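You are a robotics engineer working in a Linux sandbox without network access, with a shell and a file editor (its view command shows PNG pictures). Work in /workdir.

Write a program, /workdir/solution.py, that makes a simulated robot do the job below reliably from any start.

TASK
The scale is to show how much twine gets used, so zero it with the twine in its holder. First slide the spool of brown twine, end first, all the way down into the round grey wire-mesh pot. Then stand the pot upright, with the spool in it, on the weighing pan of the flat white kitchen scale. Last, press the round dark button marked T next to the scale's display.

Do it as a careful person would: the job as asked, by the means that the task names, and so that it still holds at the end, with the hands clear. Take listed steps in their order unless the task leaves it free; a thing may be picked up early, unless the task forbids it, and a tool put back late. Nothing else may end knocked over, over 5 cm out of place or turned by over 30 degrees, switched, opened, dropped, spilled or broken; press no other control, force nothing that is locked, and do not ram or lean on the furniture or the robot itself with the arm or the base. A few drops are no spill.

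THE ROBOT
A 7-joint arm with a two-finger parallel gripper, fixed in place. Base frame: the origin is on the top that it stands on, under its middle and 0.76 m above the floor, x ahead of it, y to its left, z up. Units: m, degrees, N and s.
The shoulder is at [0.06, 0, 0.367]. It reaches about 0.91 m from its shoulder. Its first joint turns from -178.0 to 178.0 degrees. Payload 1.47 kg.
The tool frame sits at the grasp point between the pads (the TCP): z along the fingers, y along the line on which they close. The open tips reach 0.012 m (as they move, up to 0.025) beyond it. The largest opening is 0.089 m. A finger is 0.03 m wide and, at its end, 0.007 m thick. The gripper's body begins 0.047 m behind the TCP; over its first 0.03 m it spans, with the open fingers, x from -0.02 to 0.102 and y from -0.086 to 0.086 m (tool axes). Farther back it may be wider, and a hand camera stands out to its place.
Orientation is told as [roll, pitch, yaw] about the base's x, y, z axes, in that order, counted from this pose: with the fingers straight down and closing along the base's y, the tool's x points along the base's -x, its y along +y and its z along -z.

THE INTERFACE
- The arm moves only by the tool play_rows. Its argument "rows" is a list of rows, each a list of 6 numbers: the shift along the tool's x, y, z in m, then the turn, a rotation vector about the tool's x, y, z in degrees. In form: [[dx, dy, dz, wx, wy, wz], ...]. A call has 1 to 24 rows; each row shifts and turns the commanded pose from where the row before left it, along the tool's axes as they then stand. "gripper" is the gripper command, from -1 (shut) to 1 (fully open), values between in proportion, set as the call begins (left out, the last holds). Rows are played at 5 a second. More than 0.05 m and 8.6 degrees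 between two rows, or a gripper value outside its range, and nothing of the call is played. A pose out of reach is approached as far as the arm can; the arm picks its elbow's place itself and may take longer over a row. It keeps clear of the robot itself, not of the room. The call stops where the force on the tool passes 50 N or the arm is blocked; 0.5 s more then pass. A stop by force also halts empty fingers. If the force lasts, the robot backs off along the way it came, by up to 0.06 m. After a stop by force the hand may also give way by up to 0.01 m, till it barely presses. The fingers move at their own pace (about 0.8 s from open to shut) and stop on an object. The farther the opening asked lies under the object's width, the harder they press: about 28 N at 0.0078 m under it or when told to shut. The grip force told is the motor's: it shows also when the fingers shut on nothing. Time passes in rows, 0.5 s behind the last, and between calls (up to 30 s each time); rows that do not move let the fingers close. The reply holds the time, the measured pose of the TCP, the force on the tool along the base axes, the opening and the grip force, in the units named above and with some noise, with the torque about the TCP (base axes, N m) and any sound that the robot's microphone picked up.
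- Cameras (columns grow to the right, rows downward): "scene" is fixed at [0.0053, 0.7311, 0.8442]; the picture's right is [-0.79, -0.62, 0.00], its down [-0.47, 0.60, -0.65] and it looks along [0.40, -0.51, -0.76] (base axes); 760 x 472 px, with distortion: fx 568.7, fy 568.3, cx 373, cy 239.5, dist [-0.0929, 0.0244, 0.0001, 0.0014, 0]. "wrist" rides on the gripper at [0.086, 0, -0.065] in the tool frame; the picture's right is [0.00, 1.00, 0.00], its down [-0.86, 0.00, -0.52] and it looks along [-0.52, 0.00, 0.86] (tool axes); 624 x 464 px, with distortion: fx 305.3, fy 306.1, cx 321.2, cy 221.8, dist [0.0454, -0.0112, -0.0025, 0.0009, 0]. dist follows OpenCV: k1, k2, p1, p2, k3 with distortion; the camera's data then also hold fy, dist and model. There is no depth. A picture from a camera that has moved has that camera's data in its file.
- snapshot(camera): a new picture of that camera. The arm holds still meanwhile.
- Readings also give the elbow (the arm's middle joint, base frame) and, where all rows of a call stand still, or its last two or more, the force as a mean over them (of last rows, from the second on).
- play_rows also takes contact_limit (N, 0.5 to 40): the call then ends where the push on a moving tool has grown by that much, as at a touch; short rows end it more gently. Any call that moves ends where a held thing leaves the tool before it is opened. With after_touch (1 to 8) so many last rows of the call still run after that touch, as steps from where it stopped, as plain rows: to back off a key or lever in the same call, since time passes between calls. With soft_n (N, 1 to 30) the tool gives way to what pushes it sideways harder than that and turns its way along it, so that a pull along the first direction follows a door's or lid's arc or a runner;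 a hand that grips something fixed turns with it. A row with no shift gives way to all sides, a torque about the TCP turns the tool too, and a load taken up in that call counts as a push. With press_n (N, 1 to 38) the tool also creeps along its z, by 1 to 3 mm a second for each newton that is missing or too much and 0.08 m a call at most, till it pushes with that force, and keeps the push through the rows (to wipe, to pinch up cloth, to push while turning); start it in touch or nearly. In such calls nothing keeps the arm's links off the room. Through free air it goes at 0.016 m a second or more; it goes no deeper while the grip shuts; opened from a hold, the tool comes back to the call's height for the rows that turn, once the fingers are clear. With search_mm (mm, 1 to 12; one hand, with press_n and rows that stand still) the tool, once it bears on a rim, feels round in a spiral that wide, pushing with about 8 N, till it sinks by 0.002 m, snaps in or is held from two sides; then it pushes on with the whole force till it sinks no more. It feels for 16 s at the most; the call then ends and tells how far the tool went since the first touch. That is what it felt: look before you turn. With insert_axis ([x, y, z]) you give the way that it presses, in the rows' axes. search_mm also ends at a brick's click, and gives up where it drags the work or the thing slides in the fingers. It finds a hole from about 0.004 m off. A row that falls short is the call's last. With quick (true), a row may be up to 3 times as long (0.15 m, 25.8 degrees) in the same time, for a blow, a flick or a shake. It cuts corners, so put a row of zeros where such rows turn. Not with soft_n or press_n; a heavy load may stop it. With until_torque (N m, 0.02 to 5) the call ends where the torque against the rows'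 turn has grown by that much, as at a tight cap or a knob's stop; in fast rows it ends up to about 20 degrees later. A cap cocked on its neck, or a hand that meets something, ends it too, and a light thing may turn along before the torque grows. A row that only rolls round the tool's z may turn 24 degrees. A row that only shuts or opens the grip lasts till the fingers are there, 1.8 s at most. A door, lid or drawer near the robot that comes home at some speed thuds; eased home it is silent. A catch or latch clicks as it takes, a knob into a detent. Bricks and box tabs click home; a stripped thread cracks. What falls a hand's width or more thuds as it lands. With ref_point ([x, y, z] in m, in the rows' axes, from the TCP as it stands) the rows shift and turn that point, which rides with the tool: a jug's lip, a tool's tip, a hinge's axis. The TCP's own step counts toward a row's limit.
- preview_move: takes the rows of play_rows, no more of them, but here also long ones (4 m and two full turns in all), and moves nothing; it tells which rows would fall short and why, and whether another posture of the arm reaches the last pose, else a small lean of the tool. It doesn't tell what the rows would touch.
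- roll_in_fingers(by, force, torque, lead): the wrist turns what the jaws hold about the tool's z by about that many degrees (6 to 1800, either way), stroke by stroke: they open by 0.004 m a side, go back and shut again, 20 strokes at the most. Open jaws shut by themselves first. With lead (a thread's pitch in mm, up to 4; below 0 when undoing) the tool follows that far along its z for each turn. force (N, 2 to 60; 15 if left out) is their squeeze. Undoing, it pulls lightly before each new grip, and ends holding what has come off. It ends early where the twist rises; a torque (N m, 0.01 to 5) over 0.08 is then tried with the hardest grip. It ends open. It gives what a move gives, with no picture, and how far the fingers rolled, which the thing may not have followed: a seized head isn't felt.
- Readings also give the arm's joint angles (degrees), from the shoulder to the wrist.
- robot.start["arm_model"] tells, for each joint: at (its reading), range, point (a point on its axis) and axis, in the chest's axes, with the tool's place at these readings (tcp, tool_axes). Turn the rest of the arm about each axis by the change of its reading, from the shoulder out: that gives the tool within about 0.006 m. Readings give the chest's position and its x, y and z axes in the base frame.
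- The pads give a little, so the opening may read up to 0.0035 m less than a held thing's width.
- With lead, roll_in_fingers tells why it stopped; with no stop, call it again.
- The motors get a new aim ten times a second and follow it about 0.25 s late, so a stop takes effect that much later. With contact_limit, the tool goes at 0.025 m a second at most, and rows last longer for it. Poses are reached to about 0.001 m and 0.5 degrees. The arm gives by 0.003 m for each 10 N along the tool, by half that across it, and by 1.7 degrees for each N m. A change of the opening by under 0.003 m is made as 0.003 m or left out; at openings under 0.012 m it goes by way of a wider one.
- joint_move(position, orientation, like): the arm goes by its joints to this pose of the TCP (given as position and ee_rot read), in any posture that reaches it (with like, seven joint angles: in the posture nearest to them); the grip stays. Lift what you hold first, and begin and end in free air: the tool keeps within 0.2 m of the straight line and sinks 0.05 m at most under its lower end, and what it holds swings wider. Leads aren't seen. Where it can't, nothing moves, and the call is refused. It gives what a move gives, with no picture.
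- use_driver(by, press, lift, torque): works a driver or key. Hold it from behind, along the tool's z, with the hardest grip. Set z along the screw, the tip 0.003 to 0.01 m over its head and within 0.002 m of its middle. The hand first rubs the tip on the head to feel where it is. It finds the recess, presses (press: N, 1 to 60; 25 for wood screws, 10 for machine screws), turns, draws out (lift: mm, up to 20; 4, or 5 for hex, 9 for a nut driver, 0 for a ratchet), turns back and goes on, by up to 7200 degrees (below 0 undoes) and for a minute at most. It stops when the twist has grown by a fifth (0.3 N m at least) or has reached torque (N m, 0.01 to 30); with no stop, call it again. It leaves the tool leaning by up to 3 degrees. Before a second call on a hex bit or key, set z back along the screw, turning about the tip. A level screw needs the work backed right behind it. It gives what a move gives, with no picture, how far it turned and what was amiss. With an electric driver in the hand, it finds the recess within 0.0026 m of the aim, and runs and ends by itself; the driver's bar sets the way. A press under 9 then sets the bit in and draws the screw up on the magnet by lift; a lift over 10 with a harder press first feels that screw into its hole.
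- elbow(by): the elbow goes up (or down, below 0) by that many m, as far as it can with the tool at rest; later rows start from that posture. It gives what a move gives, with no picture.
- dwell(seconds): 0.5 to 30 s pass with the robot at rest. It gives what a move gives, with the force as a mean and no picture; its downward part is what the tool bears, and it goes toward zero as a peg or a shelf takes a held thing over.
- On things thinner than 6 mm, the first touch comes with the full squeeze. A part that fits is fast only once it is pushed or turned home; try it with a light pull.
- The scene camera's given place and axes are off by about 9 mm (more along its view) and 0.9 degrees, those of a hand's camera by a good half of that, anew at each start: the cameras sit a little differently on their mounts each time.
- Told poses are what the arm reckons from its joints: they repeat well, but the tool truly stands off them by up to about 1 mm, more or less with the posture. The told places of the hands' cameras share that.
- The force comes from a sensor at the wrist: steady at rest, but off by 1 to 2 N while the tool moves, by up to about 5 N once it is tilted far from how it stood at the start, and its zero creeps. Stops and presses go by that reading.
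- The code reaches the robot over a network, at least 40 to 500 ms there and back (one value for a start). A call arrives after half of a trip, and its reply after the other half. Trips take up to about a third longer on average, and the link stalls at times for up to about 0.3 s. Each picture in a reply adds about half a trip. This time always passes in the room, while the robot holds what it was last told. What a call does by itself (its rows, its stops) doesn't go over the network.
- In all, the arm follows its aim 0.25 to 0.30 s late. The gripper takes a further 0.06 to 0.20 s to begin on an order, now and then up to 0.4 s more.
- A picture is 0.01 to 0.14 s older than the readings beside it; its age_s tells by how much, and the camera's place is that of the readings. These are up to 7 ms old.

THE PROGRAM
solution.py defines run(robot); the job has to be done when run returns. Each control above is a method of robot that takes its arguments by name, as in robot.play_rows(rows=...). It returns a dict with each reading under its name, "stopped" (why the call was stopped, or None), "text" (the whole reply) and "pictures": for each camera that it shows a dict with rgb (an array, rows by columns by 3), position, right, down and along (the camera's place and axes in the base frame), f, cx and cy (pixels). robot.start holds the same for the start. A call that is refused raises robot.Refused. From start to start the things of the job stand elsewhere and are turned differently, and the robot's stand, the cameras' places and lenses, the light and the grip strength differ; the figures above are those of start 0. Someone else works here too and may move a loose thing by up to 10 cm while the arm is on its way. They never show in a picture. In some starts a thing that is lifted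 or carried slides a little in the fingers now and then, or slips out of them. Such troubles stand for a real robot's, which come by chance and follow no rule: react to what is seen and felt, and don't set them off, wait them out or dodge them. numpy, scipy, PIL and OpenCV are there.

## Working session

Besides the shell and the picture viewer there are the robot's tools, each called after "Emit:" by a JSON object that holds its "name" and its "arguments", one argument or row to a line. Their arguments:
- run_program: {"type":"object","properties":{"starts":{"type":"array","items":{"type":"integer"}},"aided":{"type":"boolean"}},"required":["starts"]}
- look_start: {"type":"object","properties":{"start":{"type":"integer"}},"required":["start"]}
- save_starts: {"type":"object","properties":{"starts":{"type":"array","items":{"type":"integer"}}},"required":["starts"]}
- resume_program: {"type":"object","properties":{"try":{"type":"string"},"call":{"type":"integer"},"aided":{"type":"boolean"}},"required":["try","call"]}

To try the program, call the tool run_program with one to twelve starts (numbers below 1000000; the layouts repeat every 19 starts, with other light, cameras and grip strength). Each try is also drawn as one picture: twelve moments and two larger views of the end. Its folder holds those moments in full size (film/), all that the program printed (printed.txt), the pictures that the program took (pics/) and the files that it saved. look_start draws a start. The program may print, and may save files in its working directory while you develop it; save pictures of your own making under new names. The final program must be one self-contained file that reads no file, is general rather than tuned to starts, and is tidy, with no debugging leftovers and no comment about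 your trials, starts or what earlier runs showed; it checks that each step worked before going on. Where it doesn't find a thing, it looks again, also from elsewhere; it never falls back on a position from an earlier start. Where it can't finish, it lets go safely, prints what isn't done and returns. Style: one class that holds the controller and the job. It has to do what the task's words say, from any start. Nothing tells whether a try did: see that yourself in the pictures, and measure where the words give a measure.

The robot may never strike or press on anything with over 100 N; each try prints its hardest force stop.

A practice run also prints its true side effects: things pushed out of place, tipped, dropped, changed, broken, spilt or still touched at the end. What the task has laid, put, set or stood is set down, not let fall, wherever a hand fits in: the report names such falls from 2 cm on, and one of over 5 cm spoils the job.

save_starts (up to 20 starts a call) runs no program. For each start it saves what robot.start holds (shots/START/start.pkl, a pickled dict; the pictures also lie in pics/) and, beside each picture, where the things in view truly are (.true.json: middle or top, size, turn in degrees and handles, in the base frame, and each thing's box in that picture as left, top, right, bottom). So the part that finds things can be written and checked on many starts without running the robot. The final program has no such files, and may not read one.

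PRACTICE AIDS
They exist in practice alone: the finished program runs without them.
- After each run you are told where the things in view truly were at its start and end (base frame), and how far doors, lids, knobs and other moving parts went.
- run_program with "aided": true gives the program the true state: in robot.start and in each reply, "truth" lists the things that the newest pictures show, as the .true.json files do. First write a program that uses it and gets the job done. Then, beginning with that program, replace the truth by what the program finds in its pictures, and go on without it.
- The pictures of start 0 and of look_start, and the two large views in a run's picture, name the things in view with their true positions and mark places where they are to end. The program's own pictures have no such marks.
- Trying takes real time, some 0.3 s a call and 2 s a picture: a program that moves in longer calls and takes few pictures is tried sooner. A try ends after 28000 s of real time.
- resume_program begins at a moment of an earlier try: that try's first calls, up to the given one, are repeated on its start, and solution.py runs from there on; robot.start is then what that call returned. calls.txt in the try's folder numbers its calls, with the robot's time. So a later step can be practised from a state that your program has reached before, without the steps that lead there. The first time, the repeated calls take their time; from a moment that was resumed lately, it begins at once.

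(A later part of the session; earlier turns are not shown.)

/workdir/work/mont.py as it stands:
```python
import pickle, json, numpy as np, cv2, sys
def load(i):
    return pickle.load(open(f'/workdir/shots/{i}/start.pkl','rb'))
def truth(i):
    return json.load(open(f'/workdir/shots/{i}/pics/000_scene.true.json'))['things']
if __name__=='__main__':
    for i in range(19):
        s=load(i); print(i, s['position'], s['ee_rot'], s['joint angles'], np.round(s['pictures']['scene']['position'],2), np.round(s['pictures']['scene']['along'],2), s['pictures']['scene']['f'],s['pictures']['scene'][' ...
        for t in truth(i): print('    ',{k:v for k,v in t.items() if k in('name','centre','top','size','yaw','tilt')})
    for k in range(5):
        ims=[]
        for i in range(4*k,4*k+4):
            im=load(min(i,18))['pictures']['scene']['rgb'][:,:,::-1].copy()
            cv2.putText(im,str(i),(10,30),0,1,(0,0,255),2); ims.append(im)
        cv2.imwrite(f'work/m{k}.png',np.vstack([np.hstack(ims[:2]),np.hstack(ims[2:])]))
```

View /workdir/work/m0.png

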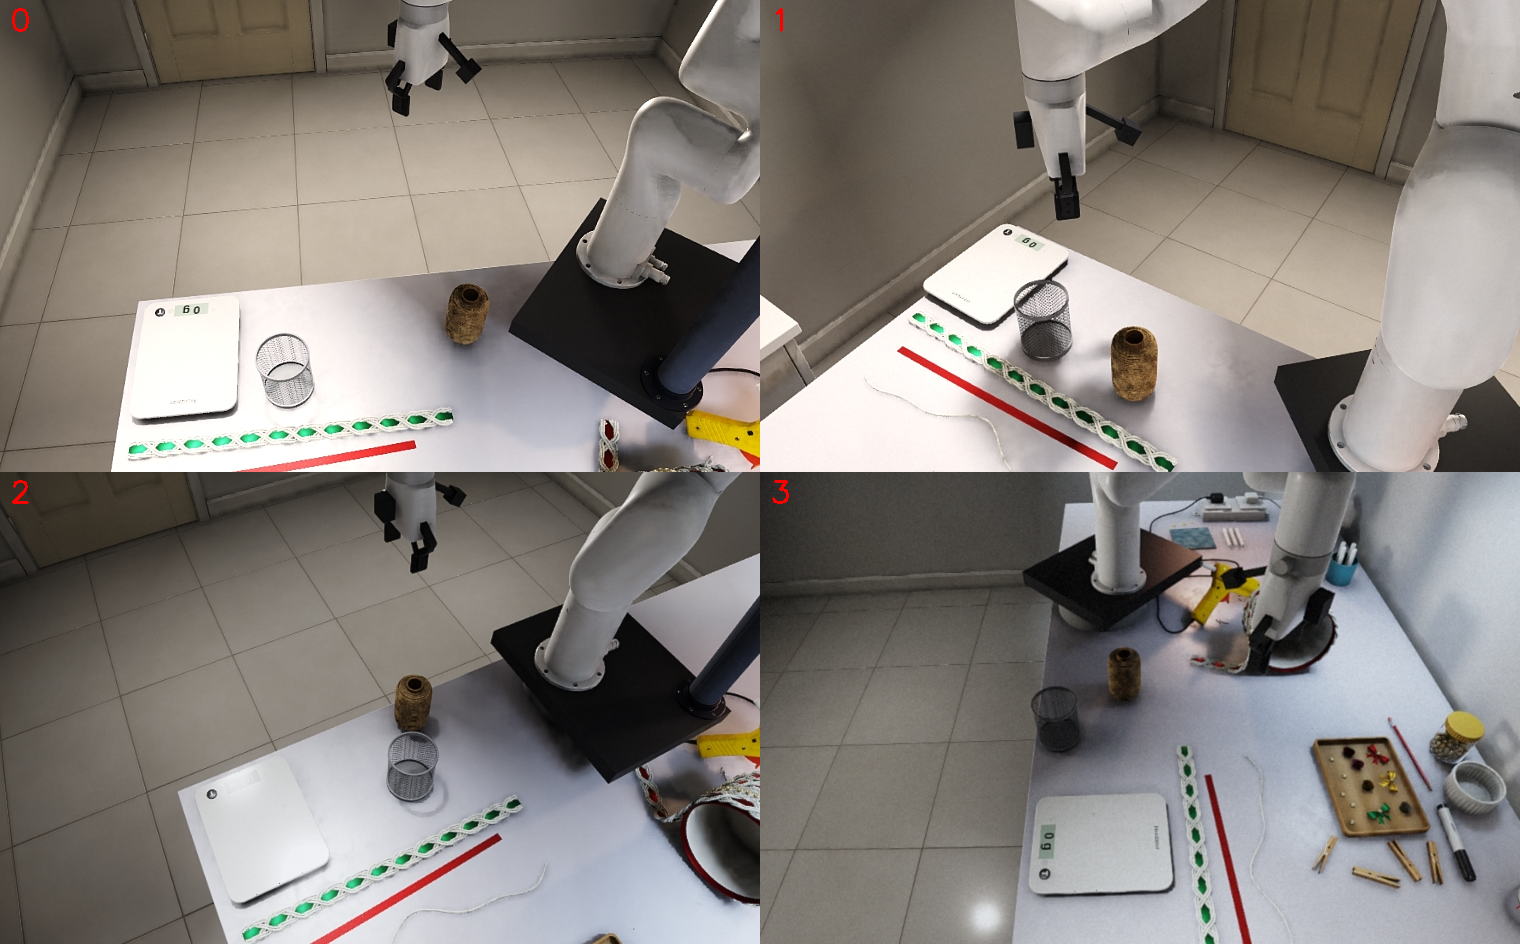

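View /workdir/work/m1.png

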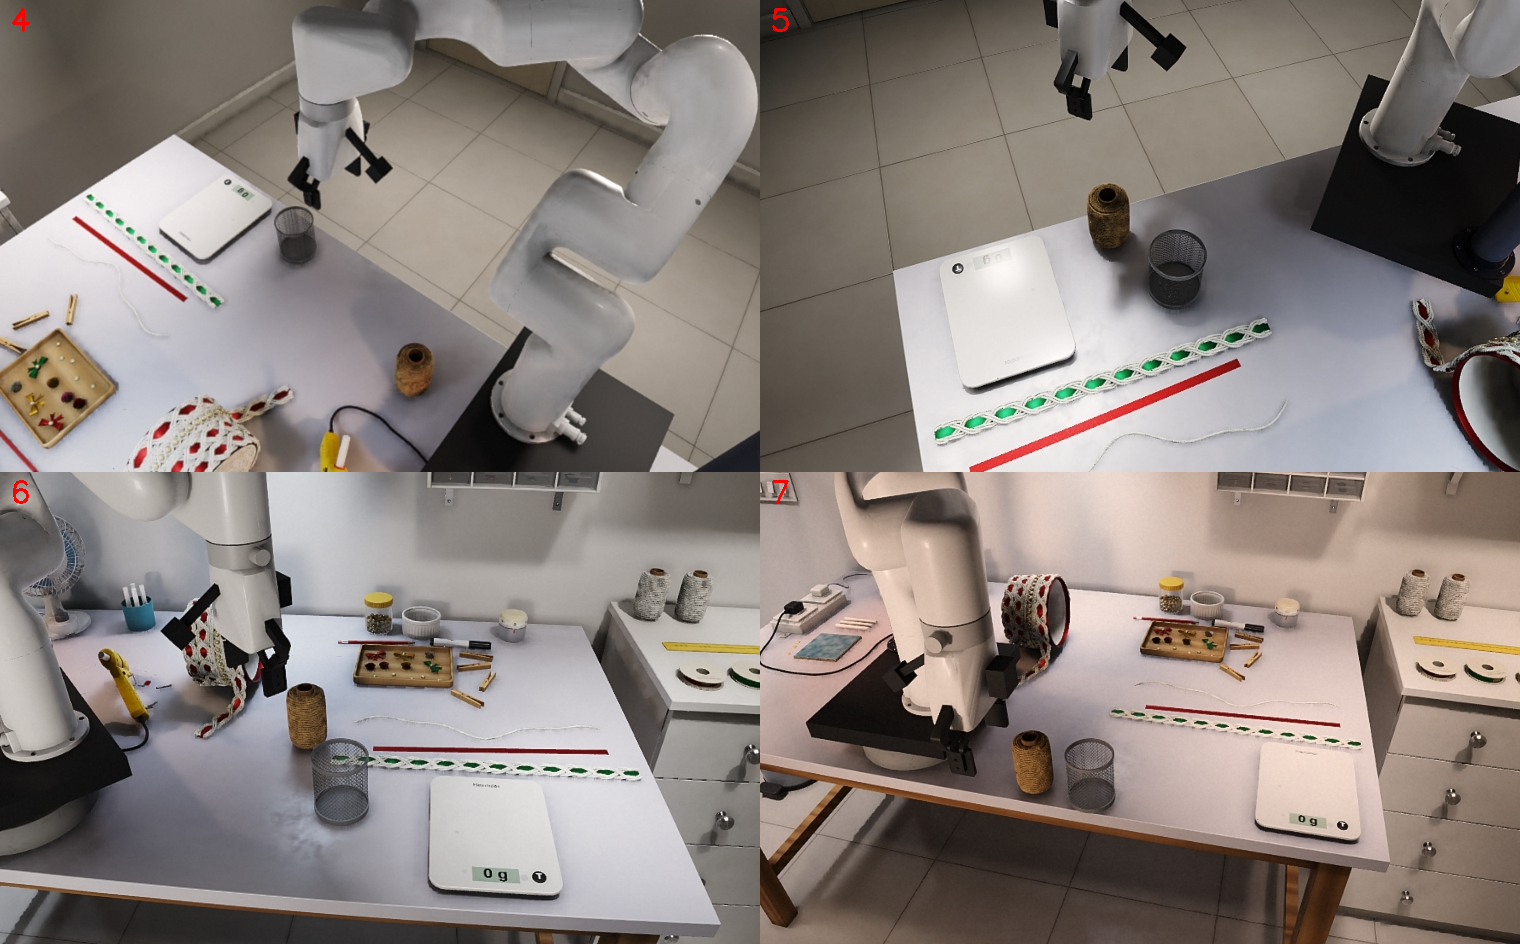

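View /workdir/work/m2.png

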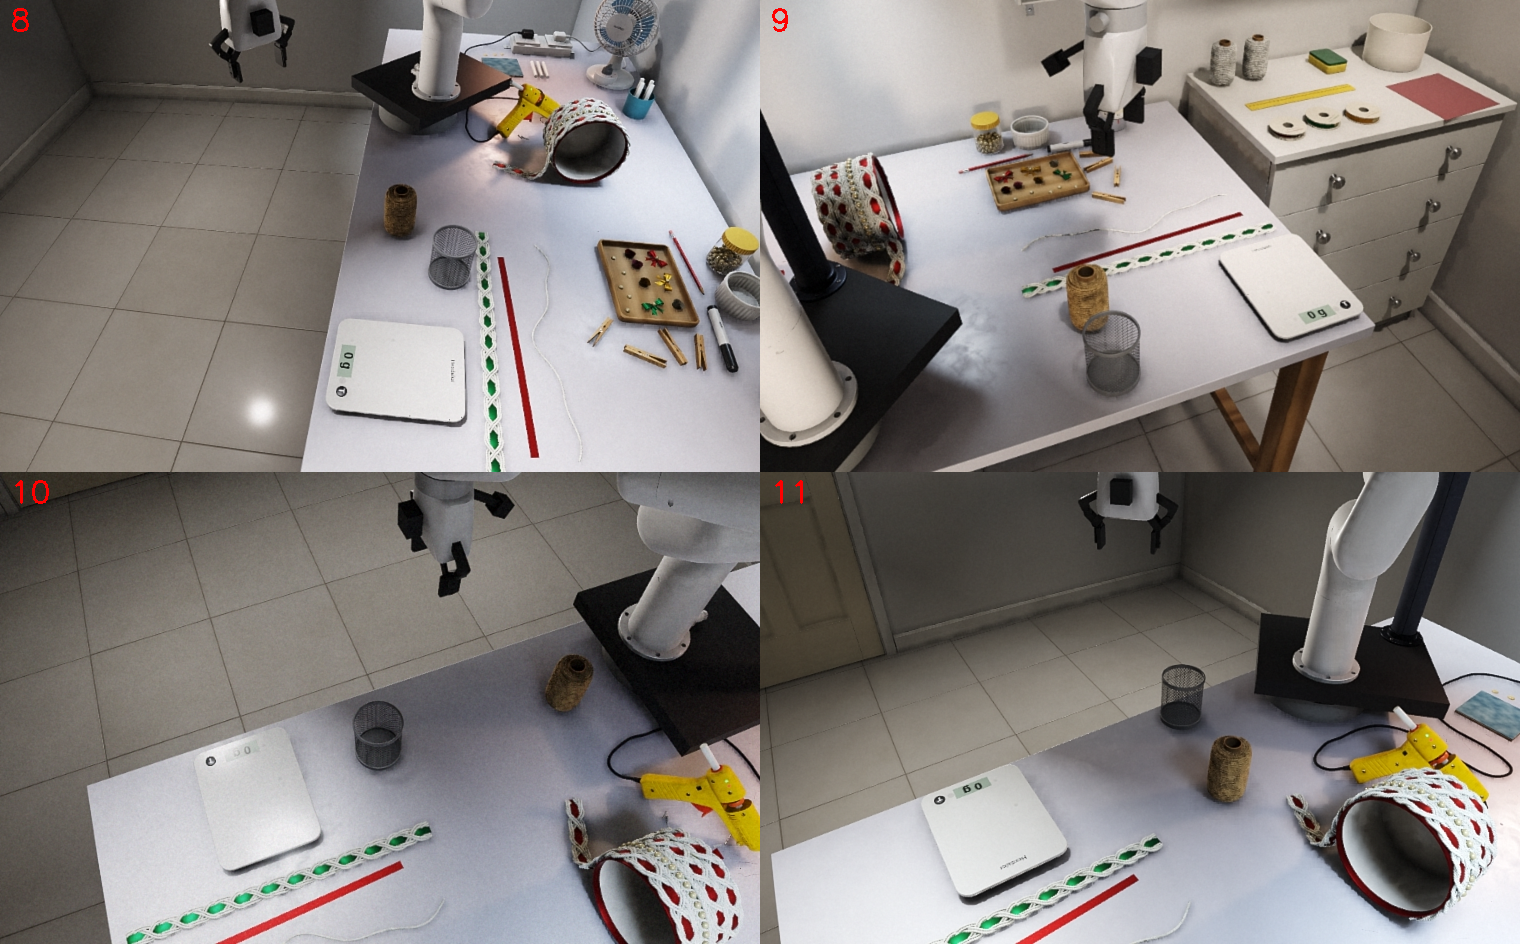

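View /workdir/work/m3.png

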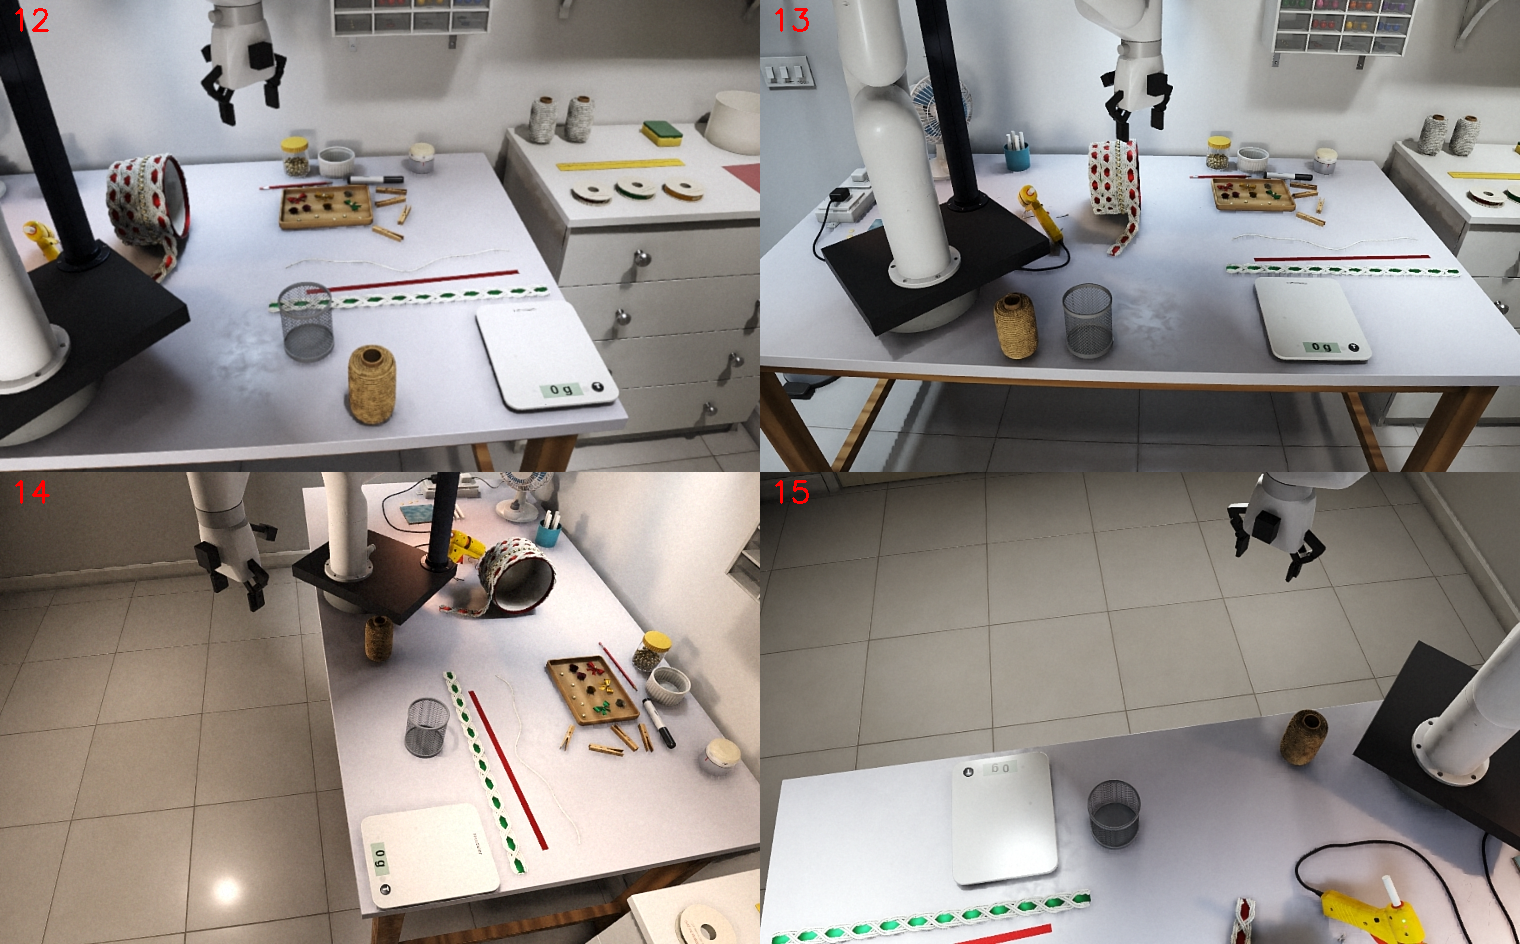

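View /workdir/work/m4.png

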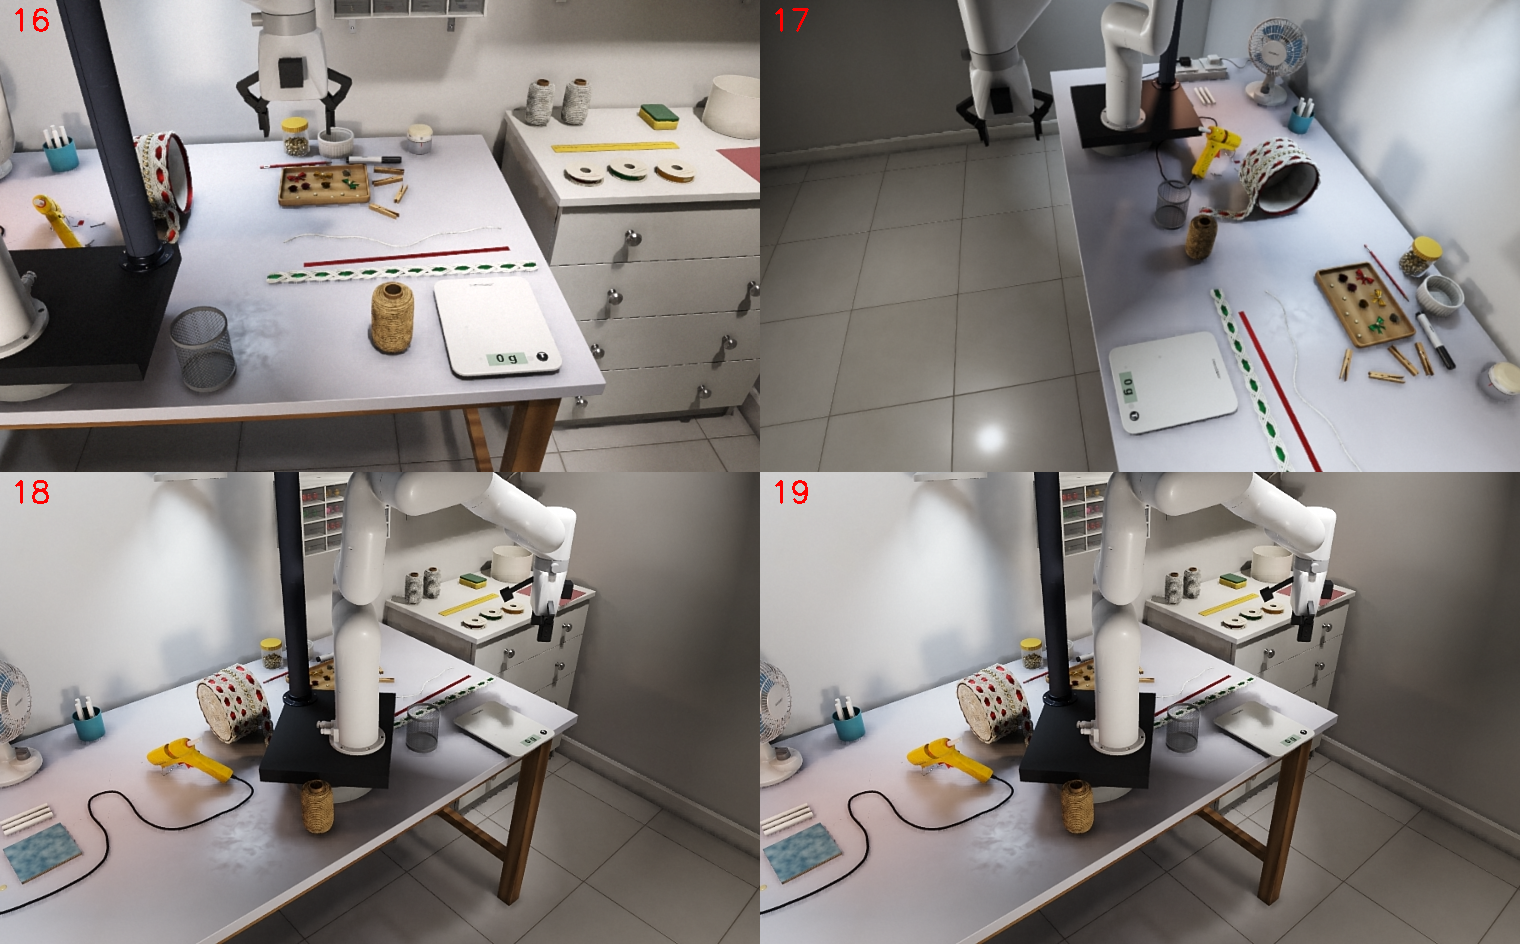

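```bash
cd /workdir; cat > work/a.py <<'E'
import sys; sys.path.insert(0,'work')
from mont import *
for i in range(19):
    s=load(i); T={t['name']:t for t in truth(i)}
    m=s['arm_model']; sh=np.array(s['chest position'])+np.array(s['chest axes']).T@np.array(m['point'][1])
    b=np.array(T['kitchen scale tare button']['handles'][0]); p=np.array(T['kitchen scale pan']['top'])
    sp=np.array(T['cord spool']['centre']); po=np.array(T['pen pot']['centre'])
    print(i,s['chest position'],s['chest axes'][0],m['point'][0],np.round(sh,3),'btn',round(np.linalg.norm(b-sh),3),'r btn %.3f pan %.3f spool %.3f pot %.3f'%tuple(np.linalg.norm((x-sh)[:2]) for x in (b,p,sp,po)), m['range'][0], 'sp-pot %.3f'%np.linalg.norm((sp-po)[:2]))
crops=[]
for n in ('cord spool','pen pot'):
  for i in (1,5,6,9,12,16):
    s=load(i); T={t['name']:t for t in truth(i)}
    l,t,r,b=T[n]['box']; cx,cy=(l+r)//2,(t+b)//2
    im=s['pictures']['scene']['rgb'][:,:,::-1]
    c=cv2.getRectSubPix(im,(80,110),(cx,cy))
    crops.append(cv2.resize(c,None,fx=3.3,fy=3.3,interpolation=cv2.INTER_CUBIC))
cv2.imwrite('work/c.png',np.vstack([np.hstack(crops[:6]),np.hstack(crops[6:])]))
E
python3 work/a.py
```

```text
0 [0.0001, 0.0001, 0.3671] [1.0, -0.0002, 0.0] [0.06, 0.0, 0.0] [0.06  0.    0.367] btn 0.86 r btn 0.787 pan 0.734 spool 0.268 pot 0.575 [-175.0, 175.0] sp-pot 0.307
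1 [-0.0001, -0.0, 0.3671] [1.0, 0.0, 0.0] [0.06, 0.0, 0.0] [0.06  0.    0.367] btn 0.809 r btn 0.731 pan 0.665 spool 0.328 pot 0.492 [-175.0, 175.0] sp-pot 0.164
2 [0.0002, -0.0, 0.367] [1.0, 0.0, 0.0] [0.06, 0.0, 0.0] [0.06  0.    0.367] btn 0.753 r btn 0.669 pan 0.609 spool 0.290 pot 0.346 [-175.0, 175.0] sp-pot 0.129
3 [-0.0001, 0.0001, 0.3668] [1.0, 0.0004, 0.0] [0.06, 0.0, 0.0] [0.06  0.    0.367] btn 0.758 r btn 0.675 pan 0.609 spool 0.270 pot 0.397 [-175.0, 175.0] sp-pot 0.168
4 [0.0001, 0.0002, 0.3671] [1.0, 0.0, 0.0] [0.06, 0.0, 0.0] [0.06  0.    0.367] btn 0.912 r btn 0.844 pan 0.785 spool 0.198 pot 0.573 [-175.0, 175.0] sp-pot 0.392
5 [-0.0, -0.0001, 0.3671] [1.0, -0.0002, 0.0] [0.06, 0.0, 0.0] [ 0.06  -0.     0.367] btn 0.811 r btn 0.734 pan 0.681 spool 0.489 pot 0.430 [-175.0, 175.0] sp-pot 0.138
6 [-0.0001, -0.0, 0.367] [1.0, 0.0004, 0.0] [0.06, 0.0, 0.0] [0.06  0.    0.367] btn 0.805 r btn 0.727 pan 0.661 spool 0.398 pot 0.445 [-175.0, 175.0] sp-pot 0.174
7 [0.0001, 0.0001, 0.3671] [1.0, 0.0, 0.0] [0.06, 0.0, 0.0] [0.06  0.    0.367] btn 0.825 r btn 0.749 pan 0.689 spool 0.239 pot 0.339 [-175.0, 175.0] sp-pot 0.104
8 [-0.0, -0.0001, 0.3669] [1.0, 0.0004, 0.0] [0.06, 0.0, 0.0] [ 0.06  -0.     0.367] btn 0.89 r btn 0.820 pan 0.756 spool 0.428 pot 0.536 [-175.0, 175.0] sp-pot 0.153
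9 [-0.0, -0.0, 0.367] [1.0, -0.0002, 0.0] [0.06, 0.0, 0.0] [ 0.06  -0.     0.367] btn 0.875 r btn 0.804 pan 0.750 spool 0.414 pot 0.404 [-175.0, 175.0] sp-pot 0.115
10 [0.0, -0.0001, 0.3671] [1.0, 0.0, 0.0] [0.06, 0.0, 0.0] [ 0.06  -0.     0.367] btn 0.876 r btn 0.805 pan 0.745 spool 0.173 pot 0.521 [-175.0, 175.0] sp-pot 0.350
11 [0.0, -0.0001, 0.367] [1.0, 0.0004, 0.0] [0.06, 0.0, 0.0] [ 0.06  -0.     0.367] btn 0.816 r btn 0.739 pan 0.674 spool 0.325 pot 0.281 [-175.0, 175.0] sp-pot 0.215
12 [-0.0001, 0.0001, 0.3669] [1.0, -0.0002, 0.0] [0.06, 0.0, 0.0] [0.06  0.    0.367] btn 0.876 r btn 0.804 pan 0.751 spool 0.477 pot 0.398 [-175.0, 175.0] sp-pot 0.168
13 [0.0001, 0.0001, 0.367] [1.0, -0.0002, 0.0] [0.06, 0.0, 0.0] [0.06  0.    0.367] btn 0.831 r btn 0.755 pan 0.694 spool 0.207 pot 0.308 [-175.0, 175.0] sp-pot 0.119
14 [0.0001, 0.0, 0.367] [1.0, -0.0002, 0.0] [0.06, 0.0, 0.0] [ 0.06  -0.     0.367] btn 0.881 r btn 0.810 pan 0.755 spool 0.237 pot 0.516 [-175.0, 175.0] sp-pot 0.279
15 [-0.0001, -0.0001, 0.3671] [1.0, 0.0, 0.0] [0.06, 0.0, 0.0] [ 0.06  -0.     0.367] btn 0.877 r btn 0.806 pan 0.741 spool 0.232 pot 0.558 [-175.0, 175.0] sp-pot 0.353
16 [0.0002, 0.0001, 0.3669] [1.0, 0.0004, 0.0] [0.06, 0.0, 0.0] [0.06  0.    0.367] btn 0.863 r btn 0.790 pan 0.739 spool 0.568 pot 0.284 [-175.0, 175.0] sp-pot 0.286
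17 [0.0001, 0.0001, 0.3671] [1.0, 0.0, 0.0] [0.06, 0.0, 0.0] [0.06  0.    0.367] btn 0.87 r btn 0.799 pan 0.733 spool 0.445 pot 0.320 [-175.0, 175.0] sp-pot 0.125
18 [0.0, -0.0001, 0.3672] [1.0, -0.0002, 0.0] [0.06, 0.0, 0.0] [ 0.06  -0.     0.367] btn 0.609 r btn 0.501 pan 0.417 spool 0.195 pot 0.205 [-175.0, 175.0] sp-pot 0.388
```

View /workdir/work/c.png

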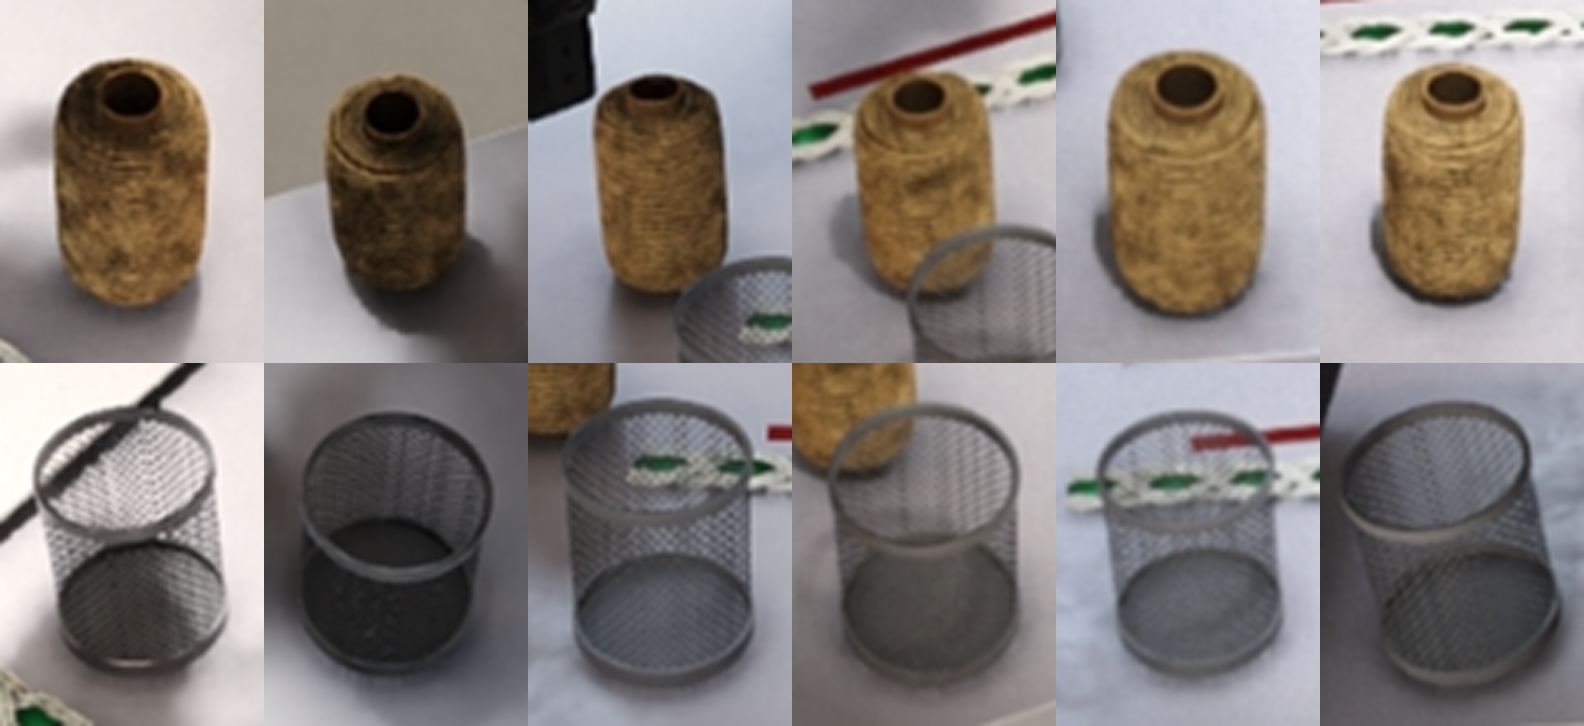

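```bash
cd /workdir; cat > work/geo.py <<'E'
import numpy as np, cv2
def proj(p,P):
    P=np.asarray(P,float); R=np.array([p['right'],p['down'],p['along']]); c=(P-np.array(p['position']))@R.T
    x=c[...,0]/c[...,2]; y=c[...,1]/c[...,2]; k1,k2,p1,p2,k3=p['dist']; r2=x*x+y*y
    g=1+r2*(k1+r2*(k2+r2*k3))
    return np.stack([p['f']*(x*g+2*p1*x*y+p2*(r2+2*x*x))+p['cx'],p['fy']*(y*g+p1*(r2+2*y*y)+2*p2*x*y)+p['cy']],-1)
def ortho(p,x0,x1,y0,y1,z,res):
    xs=np.arange(x0,x1,res); ys=np.arange(y1,y0,-res); X,Y=np.meshgrid(xs,ys)
    uv=proj(p,np.stack([X,Y,np.full_like(X,z)],-1)).astype(np.float32)
    return cv2.remap(p['rgb'][:,:,::-1],uv[...,0],uv[...,1],cv2.INTER_CUBIC)
E
cat > work/a.py <<'E'
import sys; sys.path.insert(0,'work')
from mont import *; from geo import *
ims=[]
for i in (0,2,11,13,14,18,3,8):
    p=load(i)['pictures']['scene']
    o=ortho(p,-.3,.3,-.3,.3,0.1,0.0015); o=(255*(o/255.)**0.6).astype(np.uint8)
    for k in range(0,401,1):
        pass
    for v in (-.2,-.1,0,.1,.2):
        q=int((v+.3)/.0015); cv2.line(o,(q,0),(q,400),(0,255,0),1); cv2.line(o,(0,q),(400,q),(0,255,0),1)
    cv2.putText(o,str(i),(5,25),0,.8,(0,0,255),2); ims.append(o[:400,:400])
cv2.imwrite('work/c.png',np.vstack([np.hstack(ims[:4]),np.hstack(ims[4:])]))
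E
python3 work/a.py
cat > solution.py <<'E'
import numpy as np, pickle, time
from scipy.spatial.transform import Rotation as Rot
R0=np.diag([-1.,1,-1])
def run(robot):
    st={'r':robot.start}
    def pose():
        r=st['r']; return np.array(r['position']), Rot.from_euler('xyz',r['ee_rot'],degrees=True).as_matrix()@R0
    def rows(p,R,step=0.04):
        p0,Ra=pose(); w=Rot.from_matrix(Ra.T@R).as_rotvec()
        n=int(max(1,np.ceil(np.linalg.norm(p-p0)/step),np.ceil(np.degrees(np.linalg.norm(w))/8)))
        out=[]
        for k in range(n):
            Rk=Ra@Rot.from_rotvec(w*k/n).as_matrix()
            out.append([float(v) for v in np.r_[Rk.T@(p-p0)/n,np.degrees(w)/n]])
        return out
    def go(p,R,step=0.04,**kw):
        rr=rows(np.array(p),R,step)
        for i in range(0,len(rr),24):
            t=time.time(); st['r']=robot.play_rows(rows=rr[i:i+24],**kw)
            print(st['r']['text'].replace('\n',' | '),list(st['r'].get('pictures',{})),round(time.time()-t,2))
    def down(yaw): return Rot.from_euler('z',yaw,degrees=True).as_matrix()@R0
    print(list(robot.start), dir(robot))
    T={t['name']:t for t in robot.start['truth']}
    sp=np.array(T['cord spool']['centre']); po=np.array(T['pen pot']['centre']); bt=np.array(T['kitchen scale tare button']['centre'])
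    pv=robot.preview_move(rows=[[-0.6,0,0.1,0,0,0]]); print(pv)
    pv=robot.preview_move(rows=[[0,0,0.02,0,0,0]]); print(pv)
    pics=[]
    def snap():
        r=robot.snapshot(camera='wrist'); print(list(r)); pics.append(r)
    go([po[0],po[1],0.25],down(0)); snap()
    go([po[0],po[1],0.16],down(0)); snap()
    go([po[0],po[1],0.16],down(-60)); snap()
    go([sp[0],sp[1],0.2],down(-60)); snap()
    go([sp[0],sp[1],0.14],down(-60)); snap()
    go([sp[0],sp[1],0.2],down(-60))
    go([0.5,-0.45,0.2],down(-45)); snap()
    go([0.45,-0.1,0.2],down(-45))
    for g in (1,0.46,-1):
        go([0.45,-0.1,0.04],down(-45),gripper=g)
        go([0.45,-0.1,0.0],down(-45),step=0.002,contact_limit=4)
        snap()
    go([0.45,-0.1,0.2],down(-45))
    pics.append(robot.snapshot(camera='scene'))
    pickle.dump(pics,open('pics.pkl','wb'))
E
```

```text
(no output)
```

View /workdir/work/c.png

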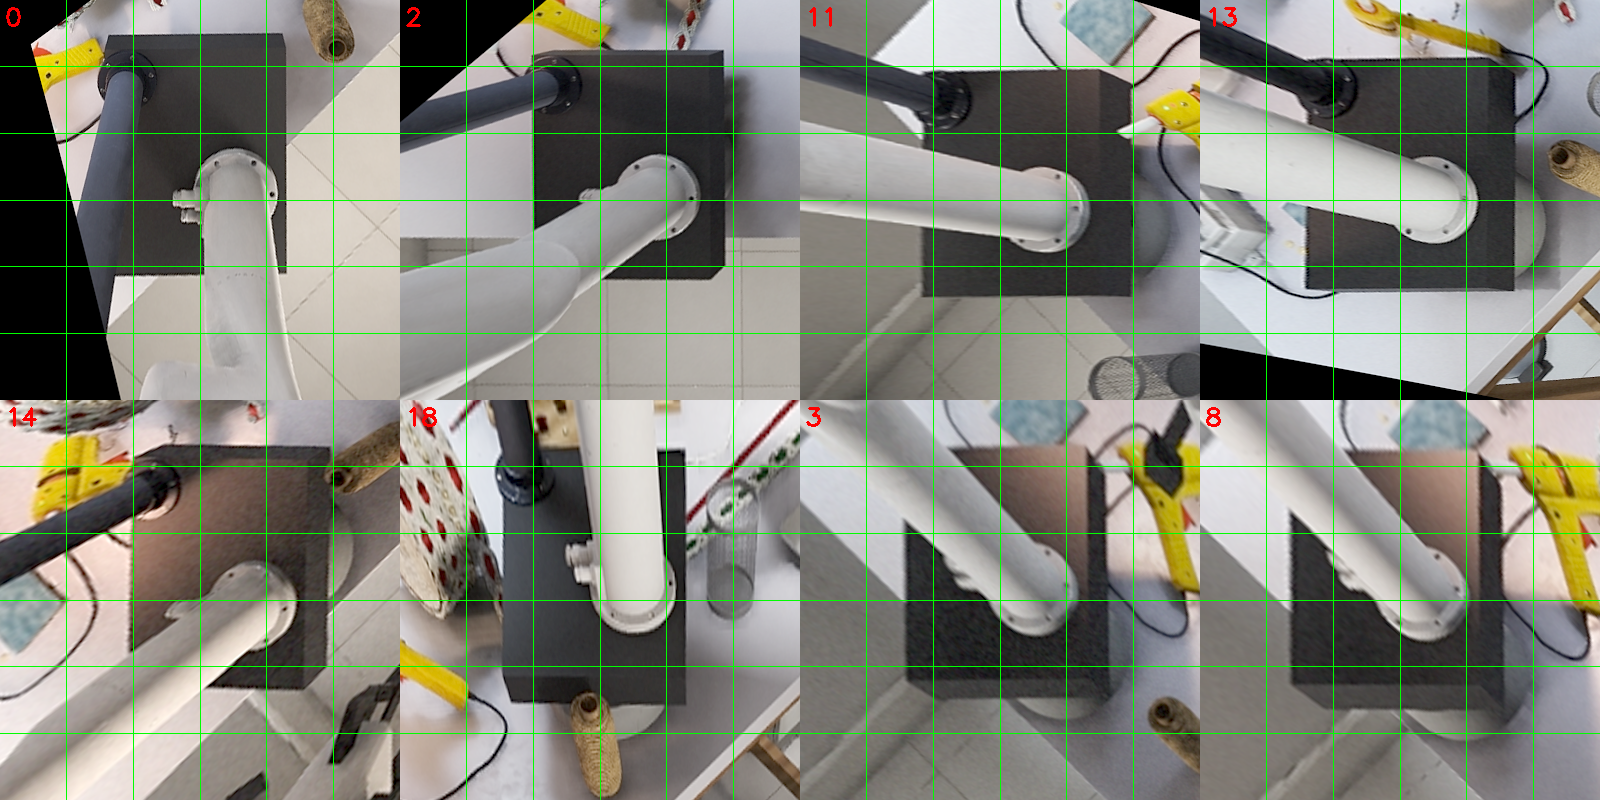

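Emit:
{"name": "run_program", "arguments": {
  "starts": [1],
  "aided": true
}}

```text
start 1: the program ran to its end; ended at 41 s after 27 calls; force stops 0; side effects: none; picture: runs/002_start1/film.png
truly, at the start (base frame, m): cord spool middle [0.313, -0.209, 0.056], turned 173.0 degrees; pen pot middle [0.429, -0.325, 0.049], turned -62.0 degrees; kitchen scale pan top [0.513, -0.487, 0.018], turned -45.0 degrees; kitchen scale tare button middle [0.478, -0.6, 0.019], slid to -0.0 (shut 0.0, open 0.002); green and white spare braid middle [0.467, -0.247, 0.003], its own corners [[0.634, -0.434, 0.003], [0.653, -0.414, 0.003], [0.3, -0.061, 0.003], [0.28, -0.081, 0.003]], 100% lying open; kitchen scale middle [0.5, -0.5, 0.009], turned -45.0 degrees; length of red ribbon middle [0.512, -0.223, 0.0], its own corners [[0.657, -0.361, 0.0], [0.666, -0.351, 0.0], [0.367, -0.086, 0.0], [0.358, -0.096, 0.0]], 100% lying open; length of white cord middle [0.543, -0.161, 0.002]; clothes peg middle [0.595, -0.089, 0.005], turned 95.0 degrees; peg jaw middle [0.601, -0.084, 0.005], turned to -0.0 degrees (shut 0.0, open 14.0)
truly, at the end (base frame, m): cord spool middle [0.313, -0.209, 0.056], turned 173.0 degrees; pen pot middle [0.429, -0.325, 0.049], turned -62.0 degrees; kitchen scale pan top [0.513, -0.487, 0.018], turned -45.0 degrees; kitchen scale tare button middle [0.478, -0.6, 0.019], slid to -0.0 (shut 0.0, open 0.002); length of white cord middle [0.543, -0.162, 0.002]; length of red ribbon middle [0.512, -0.224, 0.0], its own corners [[0.658, -0.361, 0.0], [0.666, -0.351, 0.0], [0.367, -0.086, 0.0], [0.358, -0.096, 0.0]], 100% lying open; clothes peg middle [0.595, -0.089, 0.005], turned 95.0 degrees; green and white spare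 braid middle [0.467, -0.247, 0.003], its own corners [[0.634, -0.434, 0.003], [0.653, -0.414, 0.003], [0.3, -0.061, 0.003], [0.28, -0.081, 0.003]], 100% lying open; peg jaw middle [0.601, -0.084, 0.005], turned to -0.0 degrees (shut 0.0, open 14.0); flat-back pearl middle [0.567, 0.033, 0.006], turned -45.0 degrees; flat-back pearl middle [0.605, -0.007, 0.006], turned -45.0 degrees; flat-back pearl middle [0.59, 0.025, 0.006], turned -45.0 degrees; flat-back pearl middle [0.551, 0.07, 0.006], turned -45.0 degrees; flat-back pearl middle [0.515, 0.088, 0.006], turned -45.0 degrees; ribbon rose middle [0.592, 0.077, 0.01], turned -12.0 degrees; peg jaw middle [0.673, -0.069, 0.005], turned to -0.0 degrees (shut 0.0, open 14.0)
truly, parts that move: kitchen scale tare button slides from 0 (shut) to 2 (open) mm: -0 at the start, -0 to -0 on the way, -0 at the end; peg jaw turns from 0 (shut) to 14 (open) degrees: -0 at the start, -0 to -0 on the way, -0 at the end; peg jaw turns from 0 (shut) to 14 (open) degrees: -0 at the start, -0 to -0 on the way, -0 at the end; peg jaw turns from 0 (shut) to 14 (open) degrees: -0 at the start, -0 to -0 on the way, -0 at the end; peg jaw turns from 0 (shut) to 14 (open) degrees: -0 at the start, -0 to -0 on the way, -0 at the end
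 [-0.02, -0.01, -0.01] | width: 0.0648 | finger_force: 0.1 | joint angles: [51.2, 52.0, -57.8, 134.2, 77.2, 42.9, 159.0] | elbow: [0.2499, 0.1661, 0.5251] | joints allow a turn about the tool's z of: [10.0, -360.0] | chest position: [-0.0001, -0.0, 0.3671] | chest axes: [[1.0, 0.0, 0.0], [0.0, 1.0, 0.0], [0.0, 0.0, 1.0]] [] 3.69
t: 32.1 | position: [0.4493, -0.0995, 0.0202] | ee_rot: [-0.1, 0.0, -45.0] | force: [-0.2, -0.1, 1.0] | wrist_torque: [0.05, 0.03, 0.01] | width: 0.0648 | finger_force: 0.1 | joint angles: [48.6, 54.2, -54.3, 132.7, 80.5, 41.8, 157.1] | elbow: [0.261, 0.1639, 0.513] | joints allow a turn about the tool's z of: [20.0, -360.0] | chest position: [-0.0001, -0.0, 0.3671] | chest axes: [[1.0, 0.0, 0.0], [0.0, 1.0, 0.0], [0.0, 0.0, 1.0]] | stopped in row 13: the force on the tool changed by as much as was asked; the commanded pose now lies on the row's line, as far along as the tool got [] 5.32
['stopped', 'text', 'taken', 'truth', 'pictures']
t: 34.5 | position: [0.4505, -0.0999, 0.0394] | ee_rot: [-0.1, -0.2, -45.0] | force: [0.2, -0.2, 0.0] | wrist_torque: [0.02, 0.03, -0.01] | width: 0.0 | finger_force: 16.4 | joint angles: [50.6, 51.7, -57.2, 134.0, 77.1, 42.4, 158.9] | elbow: [0.2512, 0.163, 0.5261] | joints allow a turn about the tool's z of: [10.0, -360.0] | chest position: [-0.0001, -0.0, 0.3671] | chest axes: [[1.0, 0.0, 0.0], [0.0, 1.0, 0.0], [0.0, 0.0, 1.0]] [] 3.56
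t: 37.5 | position: [0.4506, -0.0998, 0.0244] | ee_rot: [-0.1, -0.1, -45.0] | force: [-0.2, 0.1, 0.5] | wrist_torque: [-0.01, 0.03, 0.0] | width: 0.0 | finger_force: 16.7 | joint angles: [48.7, 53.4, -54.6, 132.9, 79.4, 41.6, 157.6] | elbow: [0.2591, 0.1618, 0.5171] | joints allow a turn about the tool's z of: [10.0, -360.0] | chest position: [-0.0001, -0.0, 0.3671] | chest axes: [[1.0, 0.0, 0.0], [0.0, 1.0, 0.0], [0.0, 0.0, 1.0]] | stopped in row 10: the force on the tool changed by as much as was asked; the commanded pose now lies on the row's line, as far along as the tool got [] 3.35
['stopped', 'text', 'taken', 'truth', 'pictures']
t: 40.2 | position: [0.4494, -0.1012, 0.2] | ee_rot: [0.3, 0.0, -45.0] | force: [0.1, -0.1, 0.1] | wrist_torque: [0.01, 0.02, -0.01] | width: 0.0 | finger_force: 16.7 | joint angles: [74.4, 43.5, -92.7, 137.2, 53.4, 59.4, 171.3] | elbow: [0.164, 0.178, 0.581] | joints allow a turn about the tool's z of: [10.0, -360.0] | chest position: [-0.0001, -0.0, 0.3671] | chest axes: [[1.0, 0.0, 0.0], [0.0, 1.0, 0.0], [0.0, 0.0, 1.0]] [] 3.16
```

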